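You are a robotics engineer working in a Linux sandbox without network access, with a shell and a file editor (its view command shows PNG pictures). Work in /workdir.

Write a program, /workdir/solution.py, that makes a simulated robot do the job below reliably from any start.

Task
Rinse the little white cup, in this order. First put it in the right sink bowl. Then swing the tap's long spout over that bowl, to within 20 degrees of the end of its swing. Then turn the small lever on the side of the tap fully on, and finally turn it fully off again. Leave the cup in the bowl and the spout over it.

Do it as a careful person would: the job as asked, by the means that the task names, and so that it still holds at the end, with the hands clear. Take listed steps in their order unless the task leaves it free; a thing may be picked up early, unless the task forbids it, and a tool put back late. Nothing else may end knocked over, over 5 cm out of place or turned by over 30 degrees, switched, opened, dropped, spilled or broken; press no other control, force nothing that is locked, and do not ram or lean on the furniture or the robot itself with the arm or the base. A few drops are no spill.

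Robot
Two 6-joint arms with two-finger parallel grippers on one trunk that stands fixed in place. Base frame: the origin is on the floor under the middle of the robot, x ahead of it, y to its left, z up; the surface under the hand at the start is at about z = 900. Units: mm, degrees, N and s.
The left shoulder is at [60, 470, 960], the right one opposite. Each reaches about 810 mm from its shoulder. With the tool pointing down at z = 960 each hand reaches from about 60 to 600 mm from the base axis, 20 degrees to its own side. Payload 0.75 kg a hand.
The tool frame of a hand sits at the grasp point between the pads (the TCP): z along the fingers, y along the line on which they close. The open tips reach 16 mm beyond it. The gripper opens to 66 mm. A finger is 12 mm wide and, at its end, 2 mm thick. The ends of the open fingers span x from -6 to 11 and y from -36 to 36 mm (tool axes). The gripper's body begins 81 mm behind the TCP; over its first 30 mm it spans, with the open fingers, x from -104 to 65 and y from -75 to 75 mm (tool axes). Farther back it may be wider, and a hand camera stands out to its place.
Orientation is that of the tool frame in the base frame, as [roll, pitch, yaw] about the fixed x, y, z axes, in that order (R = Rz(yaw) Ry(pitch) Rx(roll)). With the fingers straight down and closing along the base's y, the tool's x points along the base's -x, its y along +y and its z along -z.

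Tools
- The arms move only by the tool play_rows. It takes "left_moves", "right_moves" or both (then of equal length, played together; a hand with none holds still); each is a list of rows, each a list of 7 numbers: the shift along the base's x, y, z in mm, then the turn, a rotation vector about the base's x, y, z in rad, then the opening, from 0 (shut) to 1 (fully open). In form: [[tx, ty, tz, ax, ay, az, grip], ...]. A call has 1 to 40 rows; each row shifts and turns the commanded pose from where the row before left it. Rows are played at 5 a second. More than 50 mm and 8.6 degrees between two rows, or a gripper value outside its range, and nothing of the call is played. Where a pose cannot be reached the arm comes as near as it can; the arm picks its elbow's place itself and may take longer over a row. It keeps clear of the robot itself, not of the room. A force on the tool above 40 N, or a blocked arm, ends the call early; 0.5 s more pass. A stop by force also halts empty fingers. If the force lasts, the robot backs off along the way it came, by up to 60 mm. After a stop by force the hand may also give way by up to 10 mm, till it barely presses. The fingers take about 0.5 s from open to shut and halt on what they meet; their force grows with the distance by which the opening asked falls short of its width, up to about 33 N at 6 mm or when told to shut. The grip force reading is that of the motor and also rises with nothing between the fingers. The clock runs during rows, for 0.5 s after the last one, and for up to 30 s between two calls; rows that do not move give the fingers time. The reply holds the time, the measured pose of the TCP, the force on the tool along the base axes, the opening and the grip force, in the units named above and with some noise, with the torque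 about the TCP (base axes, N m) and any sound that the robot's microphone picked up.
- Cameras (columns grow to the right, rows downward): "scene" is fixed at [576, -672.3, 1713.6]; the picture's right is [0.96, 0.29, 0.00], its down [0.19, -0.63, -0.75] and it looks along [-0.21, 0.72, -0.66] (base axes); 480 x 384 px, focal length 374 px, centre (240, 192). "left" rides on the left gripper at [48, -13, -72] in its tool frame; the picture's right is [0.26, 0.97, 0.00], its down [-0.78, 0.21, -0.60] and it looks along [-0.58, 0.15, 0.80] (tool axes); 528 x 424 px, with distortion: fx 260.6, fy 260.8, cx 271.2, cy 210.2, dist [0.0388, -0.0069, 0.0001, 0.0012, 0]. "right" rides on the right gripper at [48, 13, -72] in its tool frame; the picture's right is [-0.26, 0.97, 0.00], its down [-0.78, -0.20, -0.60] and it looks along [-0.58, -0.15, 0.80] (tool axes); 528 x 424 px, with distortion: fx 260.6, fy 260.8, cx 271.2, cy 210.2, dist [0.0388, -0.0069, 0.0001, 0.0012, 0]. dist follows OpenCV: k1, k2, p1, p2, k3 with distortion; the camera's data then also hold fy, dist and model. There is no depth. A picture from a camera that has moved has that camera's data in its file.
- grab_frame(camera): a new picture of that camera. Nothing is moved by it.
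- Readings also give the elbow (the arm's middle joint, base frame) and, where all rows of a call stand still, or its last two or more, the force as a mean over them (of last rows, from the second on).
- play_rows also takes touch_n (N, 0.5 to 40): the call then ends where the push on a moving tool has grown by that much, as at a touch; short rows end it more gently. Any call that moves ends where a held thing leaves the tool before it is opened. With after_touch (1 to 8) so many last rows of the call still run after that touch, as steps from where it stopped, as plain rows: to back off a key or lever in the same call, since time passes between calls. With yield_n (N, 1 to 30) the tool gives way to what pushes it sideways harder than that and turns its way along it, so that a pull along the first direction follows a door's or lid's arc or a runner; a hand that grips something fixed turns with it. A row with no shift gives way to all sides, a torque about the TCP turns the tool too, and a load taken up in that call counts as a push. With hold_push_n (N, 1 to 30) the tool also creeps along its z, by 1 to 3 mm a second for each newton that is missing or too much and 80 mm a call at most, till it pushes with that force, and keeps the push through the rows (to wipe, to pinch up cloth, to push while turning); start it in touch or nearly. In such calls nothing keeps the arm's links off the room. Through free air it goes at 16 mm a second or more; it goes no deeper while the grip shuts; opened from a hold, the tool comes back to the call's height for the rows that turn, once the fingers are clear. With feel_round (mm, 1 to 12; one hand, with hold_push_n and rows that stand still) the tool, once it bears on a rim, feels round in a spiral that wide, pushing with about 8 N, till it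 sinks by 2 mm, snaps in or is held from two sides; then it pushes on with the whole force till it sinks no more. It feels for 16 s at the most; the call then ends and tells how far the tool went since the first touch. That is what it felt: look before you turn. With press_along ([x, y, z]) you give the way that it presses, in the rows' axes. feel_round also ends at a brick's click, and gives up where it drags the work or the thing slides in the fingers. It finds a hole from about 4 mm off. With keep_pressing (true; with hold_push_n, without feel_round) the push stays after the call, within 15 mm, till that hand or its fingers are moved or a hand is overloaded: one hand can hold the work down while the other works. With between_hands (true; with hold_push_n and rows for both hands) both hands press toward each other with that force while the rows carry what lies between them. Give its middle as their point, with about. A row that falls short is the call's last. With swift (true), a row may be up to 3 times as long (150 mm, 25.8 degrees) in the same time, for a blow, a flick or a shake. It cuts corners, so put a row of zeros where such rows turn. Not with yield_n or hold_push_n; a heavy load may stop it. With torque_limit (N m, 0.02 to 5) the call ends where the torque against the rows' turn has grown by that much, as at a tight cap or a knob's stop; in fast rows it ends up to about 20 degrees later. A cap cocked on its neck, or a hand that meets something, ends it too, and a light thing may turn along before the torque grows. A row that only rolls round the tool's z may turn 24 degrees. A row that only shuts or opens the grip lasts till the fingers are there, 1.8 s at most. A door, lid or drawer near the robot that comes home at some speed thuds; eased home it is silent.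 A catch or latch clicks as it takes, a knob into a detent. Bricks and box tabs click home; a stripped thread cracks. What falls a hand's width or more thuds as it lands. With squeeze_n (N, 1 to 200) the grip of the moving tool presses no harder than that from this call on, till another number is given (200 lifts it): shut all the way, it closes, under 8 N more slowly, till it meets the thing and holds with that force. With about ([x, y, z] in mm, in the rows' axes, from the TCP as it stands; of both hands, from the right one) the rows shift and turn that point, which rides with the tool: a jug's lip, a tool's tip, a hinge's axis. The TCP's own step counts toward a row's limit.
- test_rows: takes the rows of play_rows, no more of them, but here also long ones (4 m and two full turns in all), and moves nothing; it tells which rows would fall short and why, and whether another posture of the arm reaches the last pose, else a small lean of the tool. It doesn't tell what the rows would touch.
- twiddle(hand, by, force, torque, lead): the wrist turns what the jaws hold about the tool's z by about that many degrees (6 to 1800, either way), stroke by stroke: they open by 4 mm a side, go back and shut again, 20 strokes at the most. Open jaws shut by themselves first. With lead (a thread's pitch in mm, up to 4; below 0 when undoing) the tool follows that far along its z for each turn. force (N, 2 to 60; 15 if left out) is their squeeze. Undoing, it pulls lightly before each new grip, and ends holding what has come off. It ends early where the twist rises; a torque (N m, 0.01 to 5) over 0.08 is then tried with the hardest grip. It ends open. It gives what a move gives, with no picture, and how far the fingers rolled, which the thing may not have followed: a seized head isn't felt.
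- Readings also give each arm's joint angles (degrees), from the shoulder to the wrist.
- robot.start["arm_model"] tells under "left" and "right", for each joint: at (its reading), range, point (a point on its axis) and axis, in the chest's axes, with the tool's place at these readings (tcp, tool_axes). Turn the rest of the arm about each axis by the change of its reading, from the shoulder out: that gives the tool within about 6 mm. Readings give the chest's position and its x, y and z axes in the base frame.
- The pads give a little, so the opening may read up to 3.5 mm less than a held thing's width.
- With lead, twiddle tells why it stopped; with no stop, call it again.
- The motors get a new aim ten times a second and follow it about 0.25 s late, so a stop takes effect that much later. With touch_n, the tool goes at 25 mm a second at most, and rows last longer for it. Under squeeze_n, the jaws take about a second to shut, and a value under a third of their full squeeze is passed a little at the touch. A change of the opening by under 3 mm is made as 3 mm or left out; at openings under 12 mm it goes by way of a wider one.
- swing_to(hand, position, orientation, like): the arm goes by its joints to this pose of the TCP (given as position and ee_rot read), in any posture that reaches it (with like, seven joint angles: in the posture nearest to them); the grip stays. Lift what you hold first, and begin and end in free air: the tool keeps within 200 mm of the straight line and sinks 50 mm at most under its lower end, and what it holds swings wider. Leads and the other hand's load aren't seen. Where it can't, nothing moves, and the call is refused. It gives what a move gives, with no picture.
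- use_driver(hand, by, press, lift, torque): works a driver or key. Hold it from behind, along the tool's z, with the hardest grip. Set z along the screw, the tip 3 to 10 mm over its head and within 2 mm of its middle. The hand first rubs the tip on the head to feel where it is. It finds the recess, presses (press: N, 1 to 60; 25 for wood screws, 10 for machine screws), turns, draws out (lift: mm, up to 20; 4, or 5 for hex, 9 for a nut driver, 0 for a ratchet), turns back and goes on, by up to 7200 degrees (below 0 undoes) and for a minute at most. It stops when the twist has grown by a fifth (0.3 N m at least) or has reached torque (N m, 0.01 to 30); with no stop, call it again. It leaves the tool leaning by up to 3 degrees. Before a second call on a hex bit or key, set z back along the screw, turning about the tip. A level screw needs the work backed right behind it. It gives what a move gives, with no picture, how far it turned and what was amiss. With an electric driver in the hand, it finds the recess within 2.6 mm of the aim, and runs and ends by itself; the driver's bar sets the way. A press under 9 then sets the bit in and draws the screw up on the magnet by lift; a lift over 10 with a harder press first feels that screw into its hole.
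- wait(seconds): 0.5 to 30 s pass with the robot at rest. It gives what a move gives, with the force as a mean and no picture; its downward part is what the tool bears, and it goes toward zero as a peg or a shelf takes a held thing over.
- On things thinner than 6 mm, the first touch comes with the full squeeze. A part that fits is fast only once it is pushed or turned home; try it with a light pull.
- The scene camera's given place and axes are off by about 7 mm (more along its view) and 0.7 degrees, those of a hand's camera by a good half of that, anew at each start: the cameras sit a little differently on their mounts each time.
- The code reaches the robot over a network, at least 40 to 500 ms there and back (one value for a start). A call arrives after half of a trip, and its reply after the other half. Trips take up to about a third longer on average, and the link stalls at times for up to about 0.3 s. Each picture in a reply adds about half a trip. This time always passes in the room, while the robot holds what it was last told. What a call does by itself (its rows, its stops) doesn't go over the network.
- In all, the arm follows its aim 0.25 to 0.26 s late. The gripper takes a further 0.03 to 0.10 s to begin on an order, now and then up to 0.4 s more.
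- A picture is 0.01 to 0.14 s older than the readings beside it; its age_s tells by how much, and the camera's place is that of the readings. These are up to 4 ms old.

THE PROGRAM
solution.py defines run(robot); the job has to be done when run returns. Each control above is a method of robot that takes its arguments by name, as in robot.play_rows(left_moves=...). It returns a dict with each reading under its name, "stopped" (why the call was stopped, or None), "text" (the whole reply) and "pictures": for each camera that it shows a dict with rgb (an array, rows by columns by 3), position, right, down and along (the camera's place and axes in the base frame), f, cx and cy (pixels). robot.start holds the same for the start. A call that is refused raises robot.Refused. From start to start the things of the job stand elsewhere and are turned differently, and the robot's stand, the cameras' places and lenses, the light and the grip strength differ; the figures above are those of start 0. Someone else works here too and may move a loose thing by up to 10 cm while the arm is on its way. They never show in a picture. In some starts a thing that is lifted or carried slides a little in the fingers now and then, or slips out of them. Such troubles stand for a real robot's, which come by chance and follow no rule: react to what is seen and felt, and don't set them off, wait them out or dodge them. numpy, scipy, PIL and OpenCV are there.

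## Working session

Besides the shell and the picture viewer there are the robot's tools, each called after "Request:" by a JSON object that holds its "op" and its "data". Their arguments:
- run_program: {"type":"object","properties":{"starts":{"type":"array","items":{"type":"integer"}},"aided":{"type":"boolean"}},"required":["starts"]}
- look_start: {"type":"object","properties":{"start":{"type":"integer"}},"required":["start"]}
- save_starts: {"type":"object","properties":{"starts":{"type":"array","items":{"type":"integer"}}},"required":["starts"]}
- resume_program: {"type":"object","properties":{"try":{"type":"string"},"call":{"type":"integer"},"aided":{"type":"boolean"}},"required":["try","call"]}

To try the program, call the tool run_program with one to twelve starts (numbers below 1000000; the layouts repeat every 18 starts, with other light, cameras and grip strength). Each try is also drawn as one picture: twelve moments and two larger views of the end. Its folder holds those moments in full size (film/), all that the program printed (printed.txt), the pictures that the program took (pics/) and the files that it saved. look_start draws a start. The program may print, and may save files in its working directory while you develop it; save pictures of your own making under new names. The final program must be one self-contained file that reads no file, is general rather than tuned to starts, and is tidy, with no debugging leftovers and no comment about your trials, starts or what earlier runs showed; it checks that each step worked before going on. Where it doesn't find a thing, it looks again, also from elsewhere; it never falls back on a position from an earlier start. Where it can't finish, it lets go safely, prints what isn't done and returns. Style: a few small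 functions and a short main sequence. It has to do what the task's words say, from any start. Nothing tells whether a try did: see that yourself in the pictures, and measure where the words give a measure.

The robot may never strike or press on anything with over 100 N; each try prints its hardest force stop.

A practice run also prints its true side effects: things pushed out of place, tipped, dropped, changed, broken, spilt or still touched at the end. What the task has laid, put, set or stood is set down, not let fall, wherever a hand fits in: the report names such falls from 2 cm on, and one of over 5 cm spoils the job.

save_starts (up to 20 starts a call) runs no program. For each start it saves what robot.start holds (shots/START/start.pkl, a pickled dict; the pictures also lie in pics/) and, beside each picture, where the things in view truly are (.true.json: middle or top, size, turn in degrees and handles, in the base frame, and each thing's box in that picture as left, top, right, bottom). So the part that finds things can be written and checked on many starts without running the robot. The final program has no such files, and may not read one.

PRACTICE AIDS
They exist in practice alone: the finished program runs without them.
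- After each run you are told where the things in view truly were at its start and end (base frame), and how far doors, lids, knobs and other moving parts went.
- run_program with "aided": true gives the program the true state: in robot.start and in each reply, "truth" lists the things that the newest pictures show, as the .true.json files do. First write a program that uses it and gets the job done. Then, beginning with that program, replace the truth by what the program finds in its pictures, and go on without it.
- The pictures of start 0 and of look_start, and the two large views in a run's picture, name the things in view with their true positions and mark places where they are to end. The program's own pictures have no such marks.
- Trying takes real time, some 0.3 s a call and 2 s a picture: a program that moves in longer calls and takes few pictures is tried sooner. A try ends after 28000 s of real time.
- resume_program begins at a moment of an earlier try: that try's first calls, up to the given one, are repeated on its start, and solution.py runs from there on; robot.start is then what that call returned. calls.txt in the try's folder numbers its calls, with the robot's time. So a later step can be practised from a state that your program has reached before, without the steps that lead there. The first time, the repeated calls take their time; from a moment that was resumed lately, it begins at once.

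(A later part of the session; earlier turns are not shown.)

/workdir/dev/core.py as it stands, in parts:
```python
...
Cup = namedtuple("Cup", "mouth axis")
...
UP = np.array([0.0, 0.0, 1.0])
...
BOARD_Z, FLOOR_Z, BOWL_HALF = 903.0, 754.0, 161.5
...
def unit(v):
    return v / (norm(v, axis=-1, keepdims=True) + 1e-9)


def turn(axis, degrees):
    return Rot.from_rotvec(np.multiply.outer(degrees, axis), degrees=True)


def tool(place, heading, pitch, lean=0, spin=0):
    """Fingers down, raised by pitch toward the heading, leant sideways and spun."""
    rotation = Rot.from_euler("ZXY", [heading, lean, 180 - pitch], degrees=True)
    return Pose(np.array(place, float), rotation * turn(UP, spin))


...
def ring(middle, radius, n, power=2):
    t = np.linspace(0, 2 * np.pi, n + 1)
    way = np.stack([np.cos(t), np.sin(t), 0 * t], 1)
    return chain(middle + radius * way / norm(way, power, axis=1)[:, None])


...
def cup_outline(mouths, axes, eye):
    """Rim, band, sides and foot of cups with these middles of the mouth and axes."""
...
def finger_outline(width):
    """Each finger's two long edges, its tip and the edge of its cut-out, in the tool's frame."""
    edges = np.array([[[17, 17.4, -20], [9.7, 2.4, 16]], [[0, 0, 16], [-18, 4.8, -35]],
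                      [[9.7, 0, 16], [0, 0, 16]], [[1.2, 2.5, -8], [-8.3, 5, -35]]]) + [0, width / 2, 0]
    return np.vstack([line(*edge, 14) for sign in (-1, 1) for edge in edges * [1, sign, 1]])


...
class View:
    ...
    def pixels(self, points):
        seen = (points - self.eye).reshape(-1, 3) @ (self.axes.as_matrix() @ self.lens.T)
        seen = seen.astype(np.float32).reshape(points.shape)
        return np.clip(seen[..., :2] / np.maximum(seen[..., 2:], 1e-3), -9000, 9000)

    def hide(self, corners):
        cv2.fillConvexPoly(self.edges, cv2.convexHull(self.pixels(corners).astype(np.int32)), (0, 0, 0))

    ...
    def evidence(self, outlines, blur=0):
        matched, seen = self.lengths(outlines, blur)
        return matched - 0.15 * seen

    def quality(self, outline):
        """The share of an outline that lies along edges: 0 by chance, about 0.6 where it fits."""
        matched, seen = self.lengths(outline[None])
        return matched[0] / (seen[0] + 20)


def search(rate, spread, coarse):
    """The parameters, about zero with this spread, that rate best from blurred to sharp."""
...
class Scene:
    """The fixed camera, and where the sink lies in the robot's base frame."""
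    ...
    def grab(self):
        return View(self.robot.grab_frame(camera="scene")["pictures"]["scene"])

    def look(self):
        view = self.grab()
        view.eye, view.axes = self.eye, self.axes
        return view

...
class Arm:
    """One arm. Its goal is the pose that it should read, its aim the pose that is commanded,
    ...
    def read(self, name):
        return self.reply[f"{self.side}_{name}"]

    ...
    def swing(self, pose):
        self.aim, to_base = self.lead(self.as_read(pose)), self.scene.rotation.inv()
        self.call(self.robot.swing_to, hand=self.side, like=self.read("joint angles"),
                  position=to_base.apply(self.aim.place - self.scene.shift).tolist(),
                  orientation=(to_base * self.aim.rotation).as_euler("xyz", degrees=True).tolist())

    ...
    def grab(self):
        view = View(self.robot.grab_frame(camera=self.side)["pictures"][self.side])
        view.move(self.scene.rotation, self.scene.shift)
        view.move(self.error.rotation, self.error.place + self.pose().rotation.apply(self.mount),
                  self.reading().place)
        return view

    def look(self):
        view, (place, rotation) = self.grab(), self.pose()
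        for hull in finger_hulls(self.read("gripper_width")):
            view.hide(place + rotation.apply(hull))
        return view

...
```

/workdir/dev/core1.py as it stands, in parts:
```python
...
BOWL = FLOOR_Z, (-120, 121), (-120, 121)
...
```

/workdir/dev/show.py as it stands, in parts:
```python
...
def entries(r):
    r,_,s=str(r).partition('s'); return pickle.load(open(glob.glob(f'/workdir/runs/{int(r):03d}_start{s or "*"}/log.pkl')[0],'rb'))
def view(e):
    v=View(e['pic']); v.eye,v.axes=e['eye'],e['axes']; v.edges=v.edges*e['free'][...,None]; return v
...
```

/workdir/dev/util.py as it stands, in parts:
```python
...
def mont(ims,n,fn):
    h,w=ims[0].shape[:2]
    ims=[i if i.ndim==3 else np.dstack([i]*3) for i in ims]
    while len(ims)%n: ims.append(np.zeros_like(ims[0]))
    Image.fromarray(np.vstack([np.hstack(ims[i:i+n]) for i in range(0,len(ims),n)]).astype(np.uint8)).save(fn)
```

View /workdir/dev/a.png

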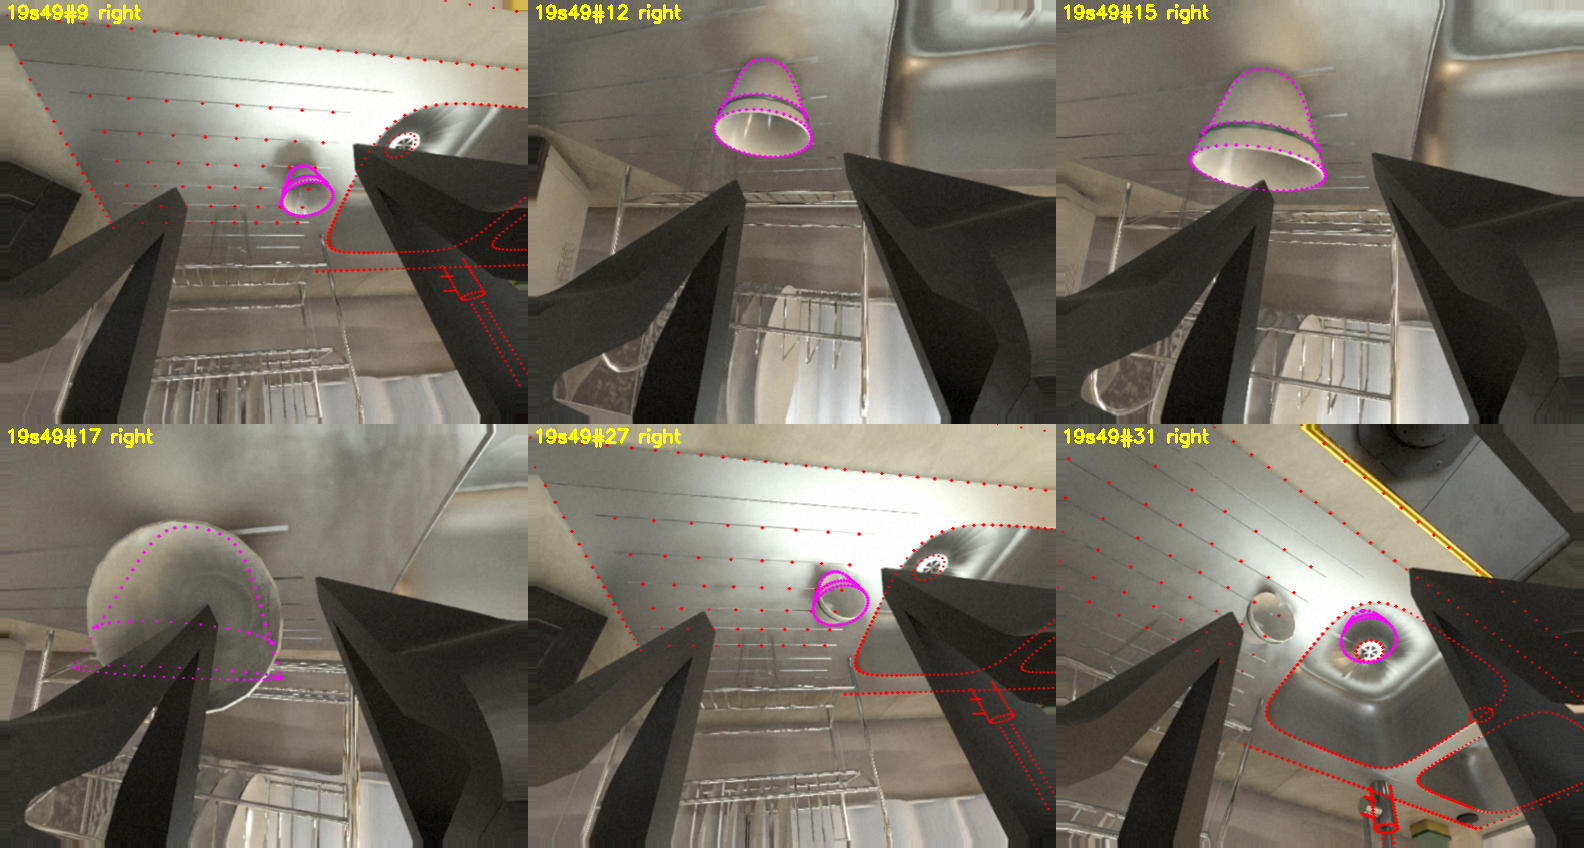

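```bash
cd /workdir/dev && cat cuponly.py; cat > fingers.py <<'EOF'

def rinse(robot):
    scene = Scene(robot)
    left, right = Arm(robot, "left", scene), Arm(robot, "right", scene)
    left.swing(tool([-150, 60, 1130], -90, 54.5, spin=0))
    v = left.grab()
    print(v.eye, v.axes.as_matrix().T)
    target = v.eye + v.axes.apply([0, -25, 190])
    for spin in (0, 45, 90, -45):
        right.swing(tool(target, -8, 0, spin=spin))
        left.grab(); scene.look(); right.grab()
EOF
cat core.py fingers.py wrap.py > ../solution.py
python - <<'EOF'
import glob,re,numpy as np
for d in sorted(glob.glob('/workdir/runs/01[3-9]*')):
    L=open(d+'/printed.txt').read().split('\n')
    p=[l for l in L if l.startswith('pitch')]
    h=[re.sub(' +',' ',l.split('held')[1]) for l in L if l.startswith('cup') and 'held' in l]
    if p: print(d[-11:],p[-1],*h[:3])
EOF
```

```text
def _run(robot):
    scene=Scene(robot); put_cup_in_bowl(Arm(robot,'right',scene)); scene.look()
013_start20 pitch 30  [ -3 -30 -1][-0.52 -0.22 -0.83]  [ -3 -25 -3][-0.52 -0.18 -0.83]  [ -3 -24 -3][-0.51 -0.2 -0.84]
013_start21 pitch 35  [ -4 -31 -2][-0.56 -0.24 -0.79]  [ -7 -25 -3][-0.55 -0.2 -0.81]  [ -7 -26 -1][-0.55 -0.21 -0.81]
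013_start22 pitch 30  [ -4 -31 -3][-0.49 -0.24 -0.84]  [ -4 -26 -4][-0.45 -0.19 -0.87]  [ -4 -25 -6][-0.44 -0.17 -0.88]
013_start23 pitch 35  [ -4 -30 -2][-0.6 -0.19 -0.78]  [ -1 -25 -4][-0.57 -0.2 -0.8 ]  [ -1 -27 2][-0.43 -0.24 -0.87]
013_start24 pitch 30  [ -4 -29 -3][-0.52 -0.21 -0.83]  [ -5 -25 -4][-0.52 -0.18 -0.84]  [ -7 -26 -3][-0.32 -0.16 -0.93]
013_start25 pitch 35  [ -2 -29 -5][-0.59 -0.21 -0.78]  [ -5 -25 -3][-0.58 -0.22 -0.78]  [ -6 -25 -4][-0.45 -0.16 -0.88]
015_start26 pitch 30
015_start27 pitch 35
015_start28 pitch 25
015_start29 pitch 30
015_start30 pitch 30
015_start31 pitch 40
015_start32 pitch 35
015_start33 pitch 35
016_start26 pitch 30  [ -5 -28 -3][-0.51 -0.19 -0.84]  [ -2 -25 -5][-0.44 -0.17 -0.88]  [ -2 -25 -6][-0.43 -0.21 -0.88]
017_start27 pitch 35  [ -1 -28 -3][-0.56 -0.21 -0.8 ]  [ 1 -25 -6][-0.52 -0.19 -0.83]  [ 0 -27 -3][-0.39 -0.27 -0.88]
017_start28 pitch 30  [ -4 -28 -5][-0.49 -0.17 -0.85]  [ -1 -24 -8][-0.45 -0.16 -0.88]  [ -1 -24 -8][-0.44 -0.17 -0.88]
017_start31 pitch 40  [ -1 -28 41][-0.65 -0.21 -0.73]  [ -2 -31 -3][-0.59 -0.21 -0.78]  [ -2 -25 -4][-0.53 -0.14 -0.84]
017_start32 pitch 30  [ -4 -29 -2][-0.52 -0.21 -0.83]  [ -1 -25 -4][-0.47 -0.16 -0.87]  [ -1 -26 -5][-0.46 -0.18 -0.87]
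017_start33 pitch 35  [ -8 -28 -2][-0.42 -0.17 -0.89]  [ -2 -26 -4][-0.35 -0.18 -0.92]  [ 0 -26 -4][-0.31 -0.24 -0.92]
017_start34 pitch 35  [ -4 -29 -1][-0.58 -0.19 -0.79]  [ -1 -24 -5][-0.48 -0.15 -0.86]  [ 2 -24 -6][-0.45 -0.2 -0.87]
017_start35 pitch 30  [ -5 -30 -3][-0.51 -0.22 -0.83]  [ -1 -25 -9][-0.45 -0.15 -0.88]  [ 0 -26 -8][-0.44 -0.18 -0.88]
017_start37 pitch 35  [ 0 -25 -6][-0.55 -0.18 -0.82]  [ 1 -24 -4][-0.53 -0.18 -0.83]  [ 2 -24 -4][-0.53 -0.2 -0.82]
018_start32 pitch 30  [ -4 -28 -2][-0.52 -0.2 -0.83]  [ -1 -25 -5][-0.46 -0.16 -0.87]  [ -1 -25 -6][-0.45 -0.18 -0.87]
019_start36 pitch 25  [ -1 -30 -4][-0.41 -0.2 -0.89]  [ -2 -24 -3][-0.41 -0.19 -0.89]  [ -2 -24 -4][-0.41 -0.19 -0.89]
019_start38 pitch 25  [ -3 -30 -4][-0.41 -0.18 -0.89]  [ -1 -24 -5][-0.41 -0.17 -0.9 ]  [ 0 -25 -4][-0.4 -0.2 -0.9]
019_start39 pitch 35  [ -4 -31 0][-0.56 -0.24 -0.79]  [ -1 -25 -5][-0.51 -0.16 -0.85]  [ 0 -24 -6][-0.49 -0.17 -0.85]
019_start40 pitch 30  [ -2 -30 -3][-0.49 -0.22 -0.84]  [ -1 -24 -4][-0.48 -0.18 -0.86]  [ 0 -24 -4][-0.48 -0.18 -0.86]
019_start41 pitch 35  [ -4 -29 -2][-0.59 -0.19 -0.79]  [ 0 -24 -5][-0.51 -0.18 -0.84]  [ 1 -25 -4][-0.43 -0.28 -0.86]
019_start42 pitch 30  [ -5 -29 -4][-0.52 -0.21 -0.83]  [ -1 -24 -9][-0.45 -0.19 -0.87]  [ 0 -23 -9][-0.44 -0.19 -0.88]
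019_start43 pitch 35  [ -3 -29 -4][-0.57 -0.17 -0.81]  [ 0 -23 -7][-0.51 -0.16 -0.84]  [ 1 -26 -4][-0.43 -0.27 -0.86]
019_start44 pitch 30  [ -4 -30 -1][-0.52 -0.21 -0.83]  [ -1 -25 -4][-0.46 -0.17 -0.87]  [ -1 -25 -4][-0.45 -0.19 -0.87]
019_start45 pitch 30  [ -3 -31 -2][-0.5 -0.24 -0.83]  [ 0 -25 -5][-0.44 -0.18 -0.88]  [ 2 -26 -3][-0.38 -0.29 -0.88]
019_start46 pitch 25  [ -2 -29 -3][-0.43 -0.19 -0.88]  [ 0 -25 -6][-0.41 -0.15 -0.9 ]  [ 0 -25 -6][-0.39 -0.17 -0.9 ]
019_start47 pitch 30  [ -2 -28 -4][-0.51 -0.22 -0.83]  [ 0 -24 -8][-0.47 -0.19 -0.86]  [ 1 -26 -7][-0.41 -0.26 -0.87]
019_start49 pitch 40
```

Request:
{"op": "run_program", "data": {"starts": [49], "aided": true}}

```text
start 49: the program ran to its end; ended at 19 s after 19 calls; force stops 0; side effects: none; picture: runs/020_start49/film.png
truly, at the start (base frame, mm): kahawa cup middle [488.0, -137.0, 927.0], turned -125.0 degrees; sink right top [540.0, 105.0, 754.0], turned -90.0 degrees; sink swivel spout middle [680.0, 291.0, 1136.0], turned to -10.0 degrees (shut -50.0, open 50.0); sink tap lever middle [745.0, 231.0, 969.0], turned to 0.0 degrees (shut 0.0, open 50.0); microwave door middle [429.0, -545.0, 1021.0], turned to 0.0 degrees (shut 0.0, open 100.0); microwave power middle [281.0, -671.0, 1040.0], turned to 100.0 degrees (shut 0.0, open 100.0); microwave timer middle [281.0, -671.0, 965.0], turned to 0.0 degrees (shut 0.0, open 180.0); microwave middle [507.0, -673.0, 1017.0], turned -134.0 degrees; tea glass middle [577.0, -230.0, 943.0], turned -90.0 degrees; sandwich maker plug middle [290.0, 833.0, 921.0], turned 142.0 degrees
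truly, at the end (base frame, mm): kahawa cup middle [488.0, -137.0, 927.0], turned -125.0 degrees; sink right top [540.0, 105.0, 754.0], turned -90.0 degrees; sink swivel spout middle [680.0, 291.0, 1136.0], turned to -10.0 degrees (shut -50.0, open 50.0); sink tap lever middle [745.0, 231.0, 969.0], turned to 0.0 degrees (shut 0.0, open 50.0); tea glass middle [577.0, -230.0, 943.0], turned -90.0 degrees; white plate middle [738.0, -189.0, 1168.0], turned 0.0 degrees
truly, parts that move: sink swivel spout turns from -50 (shut) to 50 (open) degrees: -10 at the start, -10 to -10 on the way, -10 at the end; sink tap lever turns from 0 (shut) to 50 (open) degrees: 0 at the start, 0 to 0 on the way, 0 at the end; microwave door turns from 0 (shut) to 100 (open) degrees: 0 at the start, 0 to 0 on the way, 0 at the end; microwave power turns from 0 (shut) to 100 (open) degrees: 100 at the start, 100 to 100 on the way, 100 at the end; microwave timer turns from 0 (shut) to 180 (open) degrees: 0 at the start, 0 to 0 on the way, 0 at the end
```

```bash
cd /workdir/dev && ./p 20 | cut -c1-130; python show.py 20:left
```

```text
== /workdir/runs/020_start49
 #1 pic scene T:cup[-52 -242 927]t0 T:sp-10.0 T:lv0.0 T:gl[37 -335 943]
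sink [529.5 102.1 -0.] R[-0. -0. -0.7] q 0.52 dt 2.95
 #2 l t5 [-151 63 1129] e[-1 3 -1] s451 F7 w66 g0 J[52 68 -77] 
[-162.7 149.4 1132.9] [[1. 0.1 -0.2]
 [0.2 0. 1.]
 [0.2 -1. -0.]]
 #4 r t8 [-208 -148 1106] e[1 0 -2] s605 F13 w66 g0 J[0 123 65] 
 #8 r t11 [-207 -145 1094] e[2 4 -14] s605 F6 w66 g0 J[0 122 110] 
 #12 r t14 [-208 -146 1100] e[1 3 -7] s606 F9 w66 g0 J[0 123 155] 
 #16 r t17 [-209 -147 1105] e[0 1 -2] s605 F7 w66 g0 J[0 124 21] 
```

View /workdir/dev/a.png

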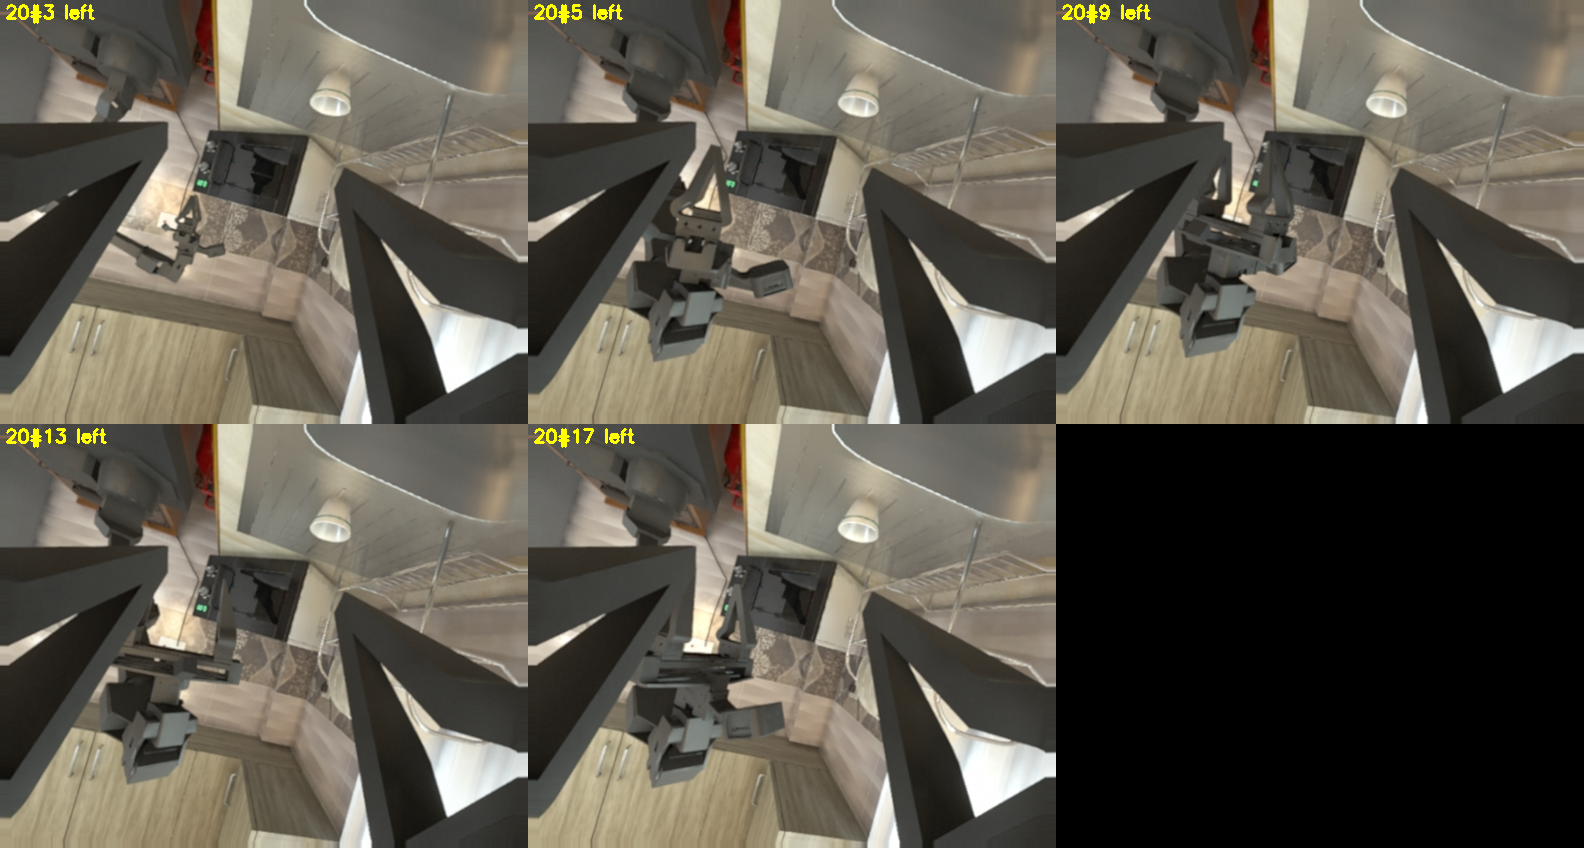

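```bash
cd /workdir/dev && cat > t28.py <<'EOF'
from show import *
es=entries('20'); ims=[]
for n in (5,13):
    e=[x for x in es if x['n']==n][0]; r=[x for x in es if x['n']==n+2][0]
    v=view(e); p,R=r['pose']; k=6
    c=v.pixels(p[None])[0].astype(int); x0,y0=c[0]-65,c[1]-45
    im=cv2.resize((255*np.clip(v.rgb/160,0,1)**.7).astype('uint8')[y0:y0+130,x0:x0+130],None,fx=k,fy=k,interpolation=cv2.INTER_CUBIC)
    print(R.inv().apply(v.eye-p))
    for u in v.pixels(p+R.apply(finger_outline(66).mean(1))): cv2.circle(im,tuple(((u-[x0,y0]+.5)*k).astype(int).tolist()),1,(255,0,0),-1)
    ims.append(im)
mont(ims,2,'a.png')
EOF
python t28.py
```

```text
[ -6.57702339 300.69598428 -27.23835163]
[297.62972934   6.59601491 -34.27370421]
```

View /workdir/dev/a.png

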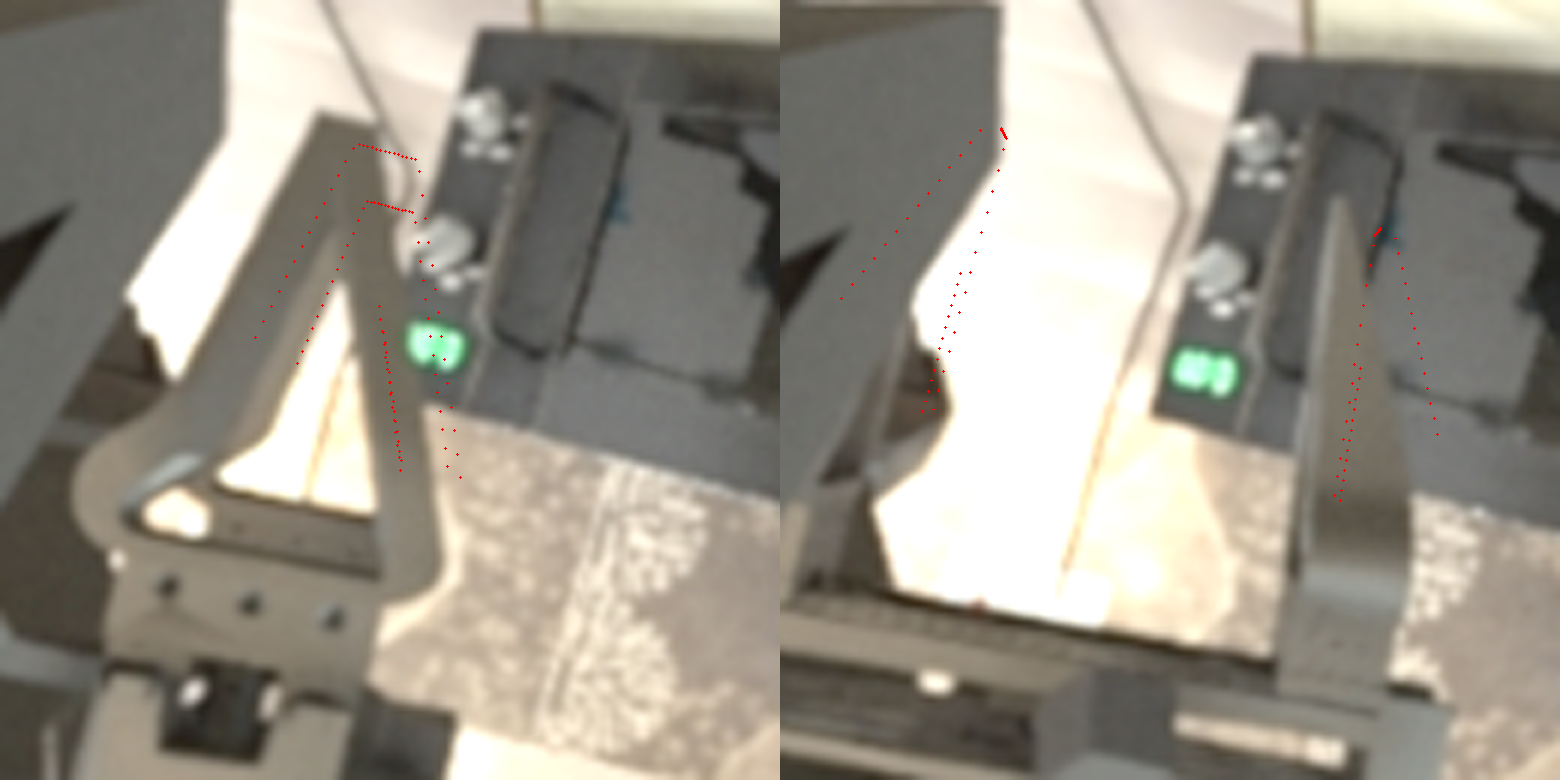

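```bash
cd /workdir/dev && cat > t29.py <<'EOF'
from show import *
import time
np.set_printoptions(suppress=True,precision=2,linewidth=220)
def resting(level,xs,ys):
    x,y=np.mgrid[xs[0]:xs[1]+1:4,ys[0]:ys[1]+1:4].reshape(2,-1)
    P=np.stack([x,y,np.full(len(x),level)],1)
    if level>900: P=P[norm(P[:,:2],5,axis=1)>BOWL_HALF-10]
    return [Cup(P+49*UP,UP)]+[Cup(P+30*UP,a) for a in turn(UP,np.arange(0,360,20)).apply(unit(np.array([3,0,1.])))]
BOARD=resting(BOARD_Z,(-240,110),(-540,-110)); BOWL=resting(FLOOR_Z,(-120,120),(-120,120))
def fit(view,guess,shift,tilt):
    def cups(moves): return guess.mouth+moves[:,:3],Rot.from_rotvec(moves[:,3:],degrees=True).apply(guess.axis)
    best=search(lambda m,b:view.evidence(cup_outline(*cups(m),view.eye),b),[*shift,tilt,tilt,6],6)
    m,a=cups(best[None]); o=cup_outline(m,a,view.eye); return Cup(m[0],a[0]),view.quality(o[0]),view.evidence(o)[0]
def scan(v,G):
    out=[]
    for g in G:
        r=v.evidence(cup_outline(g.mouth,np.tile(g.axis,(len(g.mouth),1)),v.eye),1.5); out.append((r.max(),Cup(g.mouth[r.argmax()],g.axis)))
    return [(s,*fit(v,c,(3,3,1.5),1)) for s,c in (out[0],max(out[1:],key=lambda x:x[0]))]
def pr(l,res): print(l,' | '.join(f"{s:4.0f} {c.mouth.round().astype(int)} h{np.degrees(np.arctan2(c.axis[1],c.axis[0])):4.0f} q{q:.2f} e{e:3.0f}" for s,c,q,e in res),flush=True)
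if __name__=='__main__':
    for e in entries('19s49'):
        if e['n'] in (9,27,29,31,44,46,48):
            t=time.time(); pr(e['n'],scan(view(e),BOARD))
    print(time.time()-t)
    for s in (36,38,39,40,41,42,43,44,45,46,47):
        es=entries(f'19s{s}')
        e=[e for e in es if any(f[0]=='cup' for f in e['fits'])][0]; v=view(e); r=scan(v,BOARD); pr(f'{s} board',r)
        c=r[0][1]; v.hide((cup_outline(c.mouth[None],c.axis[None],v.eye).reshape(-1,3)-c.mouth+20*UP)*1.2+c.mouth-20*UP); pr('   hidden',scan(v,BOARD))
        pr('     bowl',scan(view(es[2]),BOWL))
EOF
python t29.py
```

```text
9  114 [ -50 -242  953] h -30 q0.50 e103 |  108 [-211 -447  934] h  -0 q0.60 e123
27   84 [ -75 -240  951] h  50 q0.35 e 64 |  132 [ -80 -233  933] h-180 q0.52 e104
29   62 [ -25 -528  952] h  46 q0.27 e 42 |  127 [ -74 -233  934] h 165 q0.54 e121
31   82 [ -84 -240  952] h -49 q0.33 e 52 |  124 [ -73 -233  933] h 166 q0.54 e105
44   77 [ -78 -239  952] h -77 q0.32 e 55 |  128 [-211 -436  934] h   0 q0.58 e119
46   53 [ -20 -537  952] h 148 q0.25 e 33 |  127 [ -75 -232  934] h 164 q0.53 e119
48   64 [ -75 -240  952] h 146 q0.32 e 45 |  120 [ -74 -233  933] h 164 q0.53 e105
4.71298623085022
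36 board  124 [-120 -243  953] h 175 q0.55 e114 |   96 [-118 -234  933] h-177 q0.44 e 80
   hidden   78 [-154 -253  952] h 108 q0.37 e 60 |   86 [-209 -452  933] h   0 q0.65 e128
     bowl   60 [-12 -24 803] h  96 q0.37 e 47 |   68 [-14 -19 784] h-147 q0.43 e 60
38 board  124 [ -74 -232  953] h  -2 q0.45 e 93 |  101 [-210 -430  934] h  -3 q0.52 e 99
   hidden   58 [-116 -243  952] h-160 q0.30 e 39 |  101 [-210 -430  934] h  -3 q0.52 e 99
     bowl   58 [-22 -28 803] h  76 q0.36 e 45 |   69 [ 32 -60 784] h-180 q0.35 e 45
39 board  120 [ -99 -222  952] h   8 q0.55 e101 |   98 [-210 -435  934] h   1 q0.52 e109
   hidden   83 [-142 -244  952] h 138 q0.33 e 53 |   98 [-210 -435  934] h   1 q0.52 e109
     bowl   65 [-59 -63 803] h  45 q0.36 e 45 |   79 [ 23 -59 784] h-179 q0.39 e 56
40 board  118 [ -49 -214  952] h-143 q0.50 e 99 |  133 [-211 -445  933] h  -3 q0.49 e 99
   hidden   61 [ -93 -231  952] h-156 q0.29 e 39 |  133 [-211 -445  933] h  -3 q0.49 e 99
     bowl   58 [-20 -28 803] h  76 q0.37 e 45 |   59 [  64 -100  784] h 158 q0.38 e 46
41 board  131 [ -85 -237  951] h -34 q0.50 e104 |  105 [ -80 -237  933] h-139 q0.48 e 90
   hidden   96 [-135 -252  952] h 108 q0.36 e 61 |  101 [-210 -417  933] h  -2 q0.51 e 93
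     bowl   61 [-55 -64 803] h  45 q0.33 e 39 |   63 [-59 -92 784] h  78 q0.32 e 41
42 board  122 [ -70 -227  952] h-173 q0.49 e 98 |   90 [-210 -395  934] h  -3 q0.48 e 88
   hidden   97 [-112 -243  952] h-157 q0.41 e 65 |   90 [-210 -395  934] h  -3 q0.48 e 88
     bowl   55 [-13 -20 803] h  94 q0.34 e 40 |   67 [  72 -101  784] h 161 q0.35 e 46
43 board  157 [ -95 -243  952] h -36 q0.55 e130 |  123 [-211 -454  934] h   1 q0.59 e114
   hidden   61 [ -47 -527  952] h -93 q0.26 e 39 |  123 [-211 -454  934] h   1 q0.59 e114
     bowl   53 [ 32 -65 803] h  25 q0.30 e 34 |   77 [ 32 -59 784] h-179 q0.37 e 51
44 board  157 [ -79 -333  952] h  -4 q0.56 e139 |  130 [ -71 -333  934] h-178 q0.53 e107
   hidden   64 [ -55 -529  952] h -45 q0.25 e 45 |   66 [-209 -161  933] h  -1 q0.39 e 76
     bowl   35 [ -8 -24 803] h 118 q0.26 e 26 |   49 [  68 -103  784] h 158 q0.30 e 36
45 board  156 [ -93 -277  952] h -22 q0.57 e135 |  122 [ -86 -276  933] h-161 q0.51 e100
   hidden   71 [-138 -298  952] h -24 q0.33 e 51 |   70 [-208 -388  933] h  -1 q0.55 e 96
     bowl   61 [-53 -68 803] h  66 q0.34 e 41 |   71 [-53  15 784] h -79 q0.37 e 48
46 board  144 [ -55 -265  951] h  27 q0.55 e122 |  106 [ -48 -264  933] h-159 q0.51 e 87
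   hidden   69 [-127 -417  953] h-171 q0.27 e 52 |   73 [-119 -399  933] h  81 q0.29 e 56
     bowl   52 [ 33 -64 803] h   3 q0.30 e 34 |   65 [ 28 -59 784] h-179 q0.34 e 43
47 board  151 [-149 -229  951] h  30 q0.53 e122 |  116 [-147 -224  933] h-161 q0.50 e 88
   hidden   89 [-187 -240  952] h  34 q0.36 e 66 |  113 [-211 -452  933] h  -0 q0.52 e102
     bowl   45 [-23 -25 803] h  58 q0.33 e 40 |   52 [-49   2 784] h -59 q0.29 e 34
```

```bash
cd /workdir/dev && cat > t30.py <<'EOF'
from t29 import *
def iso(self,outlines,blur=1.5):
    ends=self.pixels(outlines); a,b=ends[...,0,:],ends[...,1,:]
    found=cv2.remap(cv2.GaussianBlur(self.edges,(0,0),blur),(a+b)/2,None,cv2.INTER_LINEAR)
    z=(b-a)[...,0]+1j*(b-a)[...,1]; d=z*z/(abs(z)**2+1e-9); w=np.minimum(abs(z),10)
    m=((found[...,0]*d.real+found[...,1]*d.imag)*1.414-.15*found[...,2])*w
    return m.sum(1)-abs((m*d).sum(1))
def scan(v,G):
    out=[]
    v.hide(ring([0,0,FLOOR_Z],40,12)[:,0])
    for g in G:
        r=iso(v,cup_outline(g.mouth,np.tile(g.axis,(len(g.mouth),1)),v.eye)); out.append((r.max(),Cup(g.mouth[r.argmax()],g.axis)))
    return [(s,*fit(v,c,(3,3,1.5),1)) for s,c in (out[0],max(out[1:],key=lambda x:x[0]))]
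if __name__=='__main__':
    for e in entries('19s49'):
        if e['n'] in (9,27,29,31,44,46,48):
            t=time.time(); pr(e['n'],scan(view(e),BOARD))
    print(time.time()-t)
    for s in (36,38,39,40,41,42,43,47):
        es=entries(f'19s{s}')
        e=[e for e in es if any(f[0]=='cup' for f in e['fits'])][0]; v=view(e); r=scan(v,BOARD); pr(f'{s} board',r)
        c=r[0][1]; v.hide((cup_outline(c.mouth[None],c.axis[None],v.eye).reshape(-1,3)-c.mouth+20*UP)*1.2+c.mouth-20*UP); pr('   hidden',scan(v,BOARD))
        pr('     bowl',scan(view(es[2]),BOWL))
EOF
python t30.py
```

```text
9   79 [ -50 -242  953] h -30 q0.50 e103 |   61 [ -45 -236  933] h 164 q0.38 e 63
27   56 [ -92 -251  952] h-180 q0.26 e 38 |   85 [ -80 -233  933] h-180 q0.52 e104
29   29 [ -48 -151  952] h-100 q0.40 e 37 |   89 [ -74 -235  933] h 170 q0.52 e115
31   57 [ -80 -237  951] h -16 q0.36 e 59 |   90 [ -73 -233  933] h 166 q0.54 e105
44   58 [ -91 -251  952] h-116 q0.27 e 42 |   87 [ -77 -233  934] h 166 q0.53 e113
46   31 [ -55 -151  952] h -88 q0.45 e 41 |   83 [ -75 -232  933] h 164 q0.53 e117
48   52 [ -75 -240  952] h 146 q0.32 e 45 |   86 [ -74 -233  933] h 164 q0.53 e105
4.025429725646973
36 board   71 [-119 -243  952] h  71 q0.54 e113 |   74 [-118 -234  933] h-177 q0.44 e 80
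   hidden   42 [-155 -253  952] h 135 q0.37 e 60 |   52 [ -53 -338  932] h-148 q0.32 e 48
     bowl   44 [ 33 -71 803] h -42 q0.32 e 38 |   48 [-51  16 784] h -78 q0.35 e 43
38 board   86 [ -74 -232  953] h  -2 q0.45 e 93 |   70 [ -63 -233  933] h-136 q0.46 e 81
   hidden   43 [-116 -243  952] h-160 q0.30 e 39 |   51 [-113 -237  933] h 177 q0.51 e 51
     bowl   28 [ 33 -61 803] h 126 q0.28 e 27 |   45 [ 30 -60 784] h-162 q0.38 e 48
39 board   62 [-100 -223  953] h  28 q0.55 e101 |   61 [ -97 -213  933] h 165 q0.37 e 57
   hidden   53 [-156 -239  952] h 106 q0.30 e 46 |   53 [-131 -339  933] h 150 q0.30 e 55
     bowl   38 [ 27 -67 803] h   9 q0.29 e 31 |   60 [-49   6 784] h -80 q0.35 e 41
40 board   80 [ -49 -214  952] h-143 q0.50 e 99 |   53 [ -41 -205  933] h 166 q0.35 e 54
   hidden   41 [ -92 -230  952] h 170 q0.29 e 37 |   45 [ -80 -234  933] h-103 q0.40 e 47
     bowl   23 [ 31 -56 803] h 165 q0.22 e 15 |   45 [-69  28 784] h-119 q0.30 e 35
41 board   72 [ -91 -239  953] h-115 q0.50 e106 |   72 [ -85 -232  933] h 165 q0.37 e 68
   hidden   50 [-135 -249  952] h 101 q0.37 e 61 |   62 [-125 -415  933] h 126 q0.31 e 64
     bowl   37 [-52 -59 803] h  41 q0.39 e 43 |   57 [ 19 -65 784] h 163 q0.33 e 41
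42 board   73 [ -72 -228  953] h-140 q0.52 e104 |   71 [ -64 -217  933] h 162 q0.37 e 63
   hidden   60 [-111 -242  951] h-153 q0.41 e 65 |   55 [-104 -235  933] h 177 q0.51 e 49
     bowl   33 [ 14 -74 803] h 146 q0.33 e 36 |   62 [-47   2 785] h -77 q0.38 e 47
43 board  107 [ -95 -243  952] h -36 q0.55 e130 |   75 [ -95 -237  934] h 166 q0.36 e 65
   hidden   23 [-140 -263  952] h 114 q0.25 e 30 |   34 [ -60 -284  933] h 164 q0.32 e 43
     bowl   34 [ 33 -67 803] h   2 q0.30 e 34 |   50 [ 32 -59 784] h-179 q0.37 e 51
47 board   99 [-149 -229  951] h  30 q0.53 e122 |   82 [-143 -225  933] h-120 q0.48 e 76
   hidden   48 [-187 -240  952] h  34 q0.36 e 66 |   52 [-127 -382  933] h 135 q0.35 e 74
     bowl   22 [-51  -9 803] h  22 q0.29 e 25 |   38 [-47   0 784] h -81 q0.33 e 36
```

```bash
cd /workdir/dev && cat > t31.py <<'EOF'
from t29 import *
def lying(level,xs,ys):
    x,y=np.mgrid[xs[0]:xs[1]+1:4,ys[0]:ys[1]+1:4].reshape(2,-1)
    P=np.stack([x,y,np.full(len(x),level)],1)
    if level>900: P=P[norm(P[:,:2],5,axis=1)>BOWL_HALF-5]
    return [Cup(P+22.6*UP+24.5*a,a) for a in turn(UP,np.arange(0,360,20)).apply(unit(np.array([3,0,1.])))]
G=lying(BOARD_Z,(-220,110),(-540,-110))
def scan(v):
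    out=[]
    for g in G:
        r=v.evidence(cup_outline(g.mouth,np.tile(g.axis,(len(g.mouth),1)),v.eye),1.5); out.append((r.max(),Cup(g.mouth[r.argmax()],g.axis)))
    return [(s,*fit(v,c,(3,3,1.5),1)) for s,c in [max(out,key=lambda x:x[0])]]
if __name__=='__main__':
    for e in entries('19s49'):
        if e['n'] in (27,29,31,44):
            v=view(e); r=scan(v); c=r[0][1]; v.hide((cup_outline(c.mouth[None],c.axis[None],v.eye).reshape(-1,3)-c.mouth+20*c.axis)*1.2+c.mouth-20*c.axis); pr(e['n'],r+scan(v))
    for s in (36,38,39,40,41,42,43,47):
        es=entries(f'19s{s}')
        e=[e for e in es if any(f[0]=='cup' for f in e['fits'])][0]; v=view(e); c=Cup(*[f for f in e['fits'] if f[0]=='cup'][0][1:3])
        v.hide((cup_outline(c.mouth[None],c.axis[None],v.eye).reshape(-1,3)-c.mouth+20*UP)*1.2+c.mouth-20*UP); pr(f'{s} hidden',scan(v))
EOF
python t31.py
```

```text
27  129 [ -81 -233  933] h-180 q0.52 e104 |   52 [-187 -457  934] h 141 q0.23 e 41
29  130 [ -74 -233  934] h 165 q0.54 e121 |   62 [ -45 -209  933] h-147 q0.36 e 48
31  124 [ -79 -233  934] h 163 q0.50 e 98 |   44 [ -87 -158  933] h  98 q0.26 e 30
44  127 [ -83 -231  933] h 179 q0.50 e100 |   46 [-187 -455  932] h 143 q0.25 e 50
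36 hidden   61 [-199 -216  933] h  -3 q0.25 e 40
38 hidden   61 [-108 -247  933] h-115 q0.40 e 50
39 hidden   73 [-132 -246  933] h -97 q0.37 e 48
40 hidden   60 [ -80 -233  933] h-103 q0.40 e 46
41 hidden   72 [-116 -498  934] h 138 q0.29 e 54
42 hidden   77 [ -99 -247  934] h-102 q0.47 e 54
43 hidden   66 [-187 -457  934] h 143 q0.23 e 45
47 hidden   88 [-128 -381  934] h 136 q0.35 e 75
```

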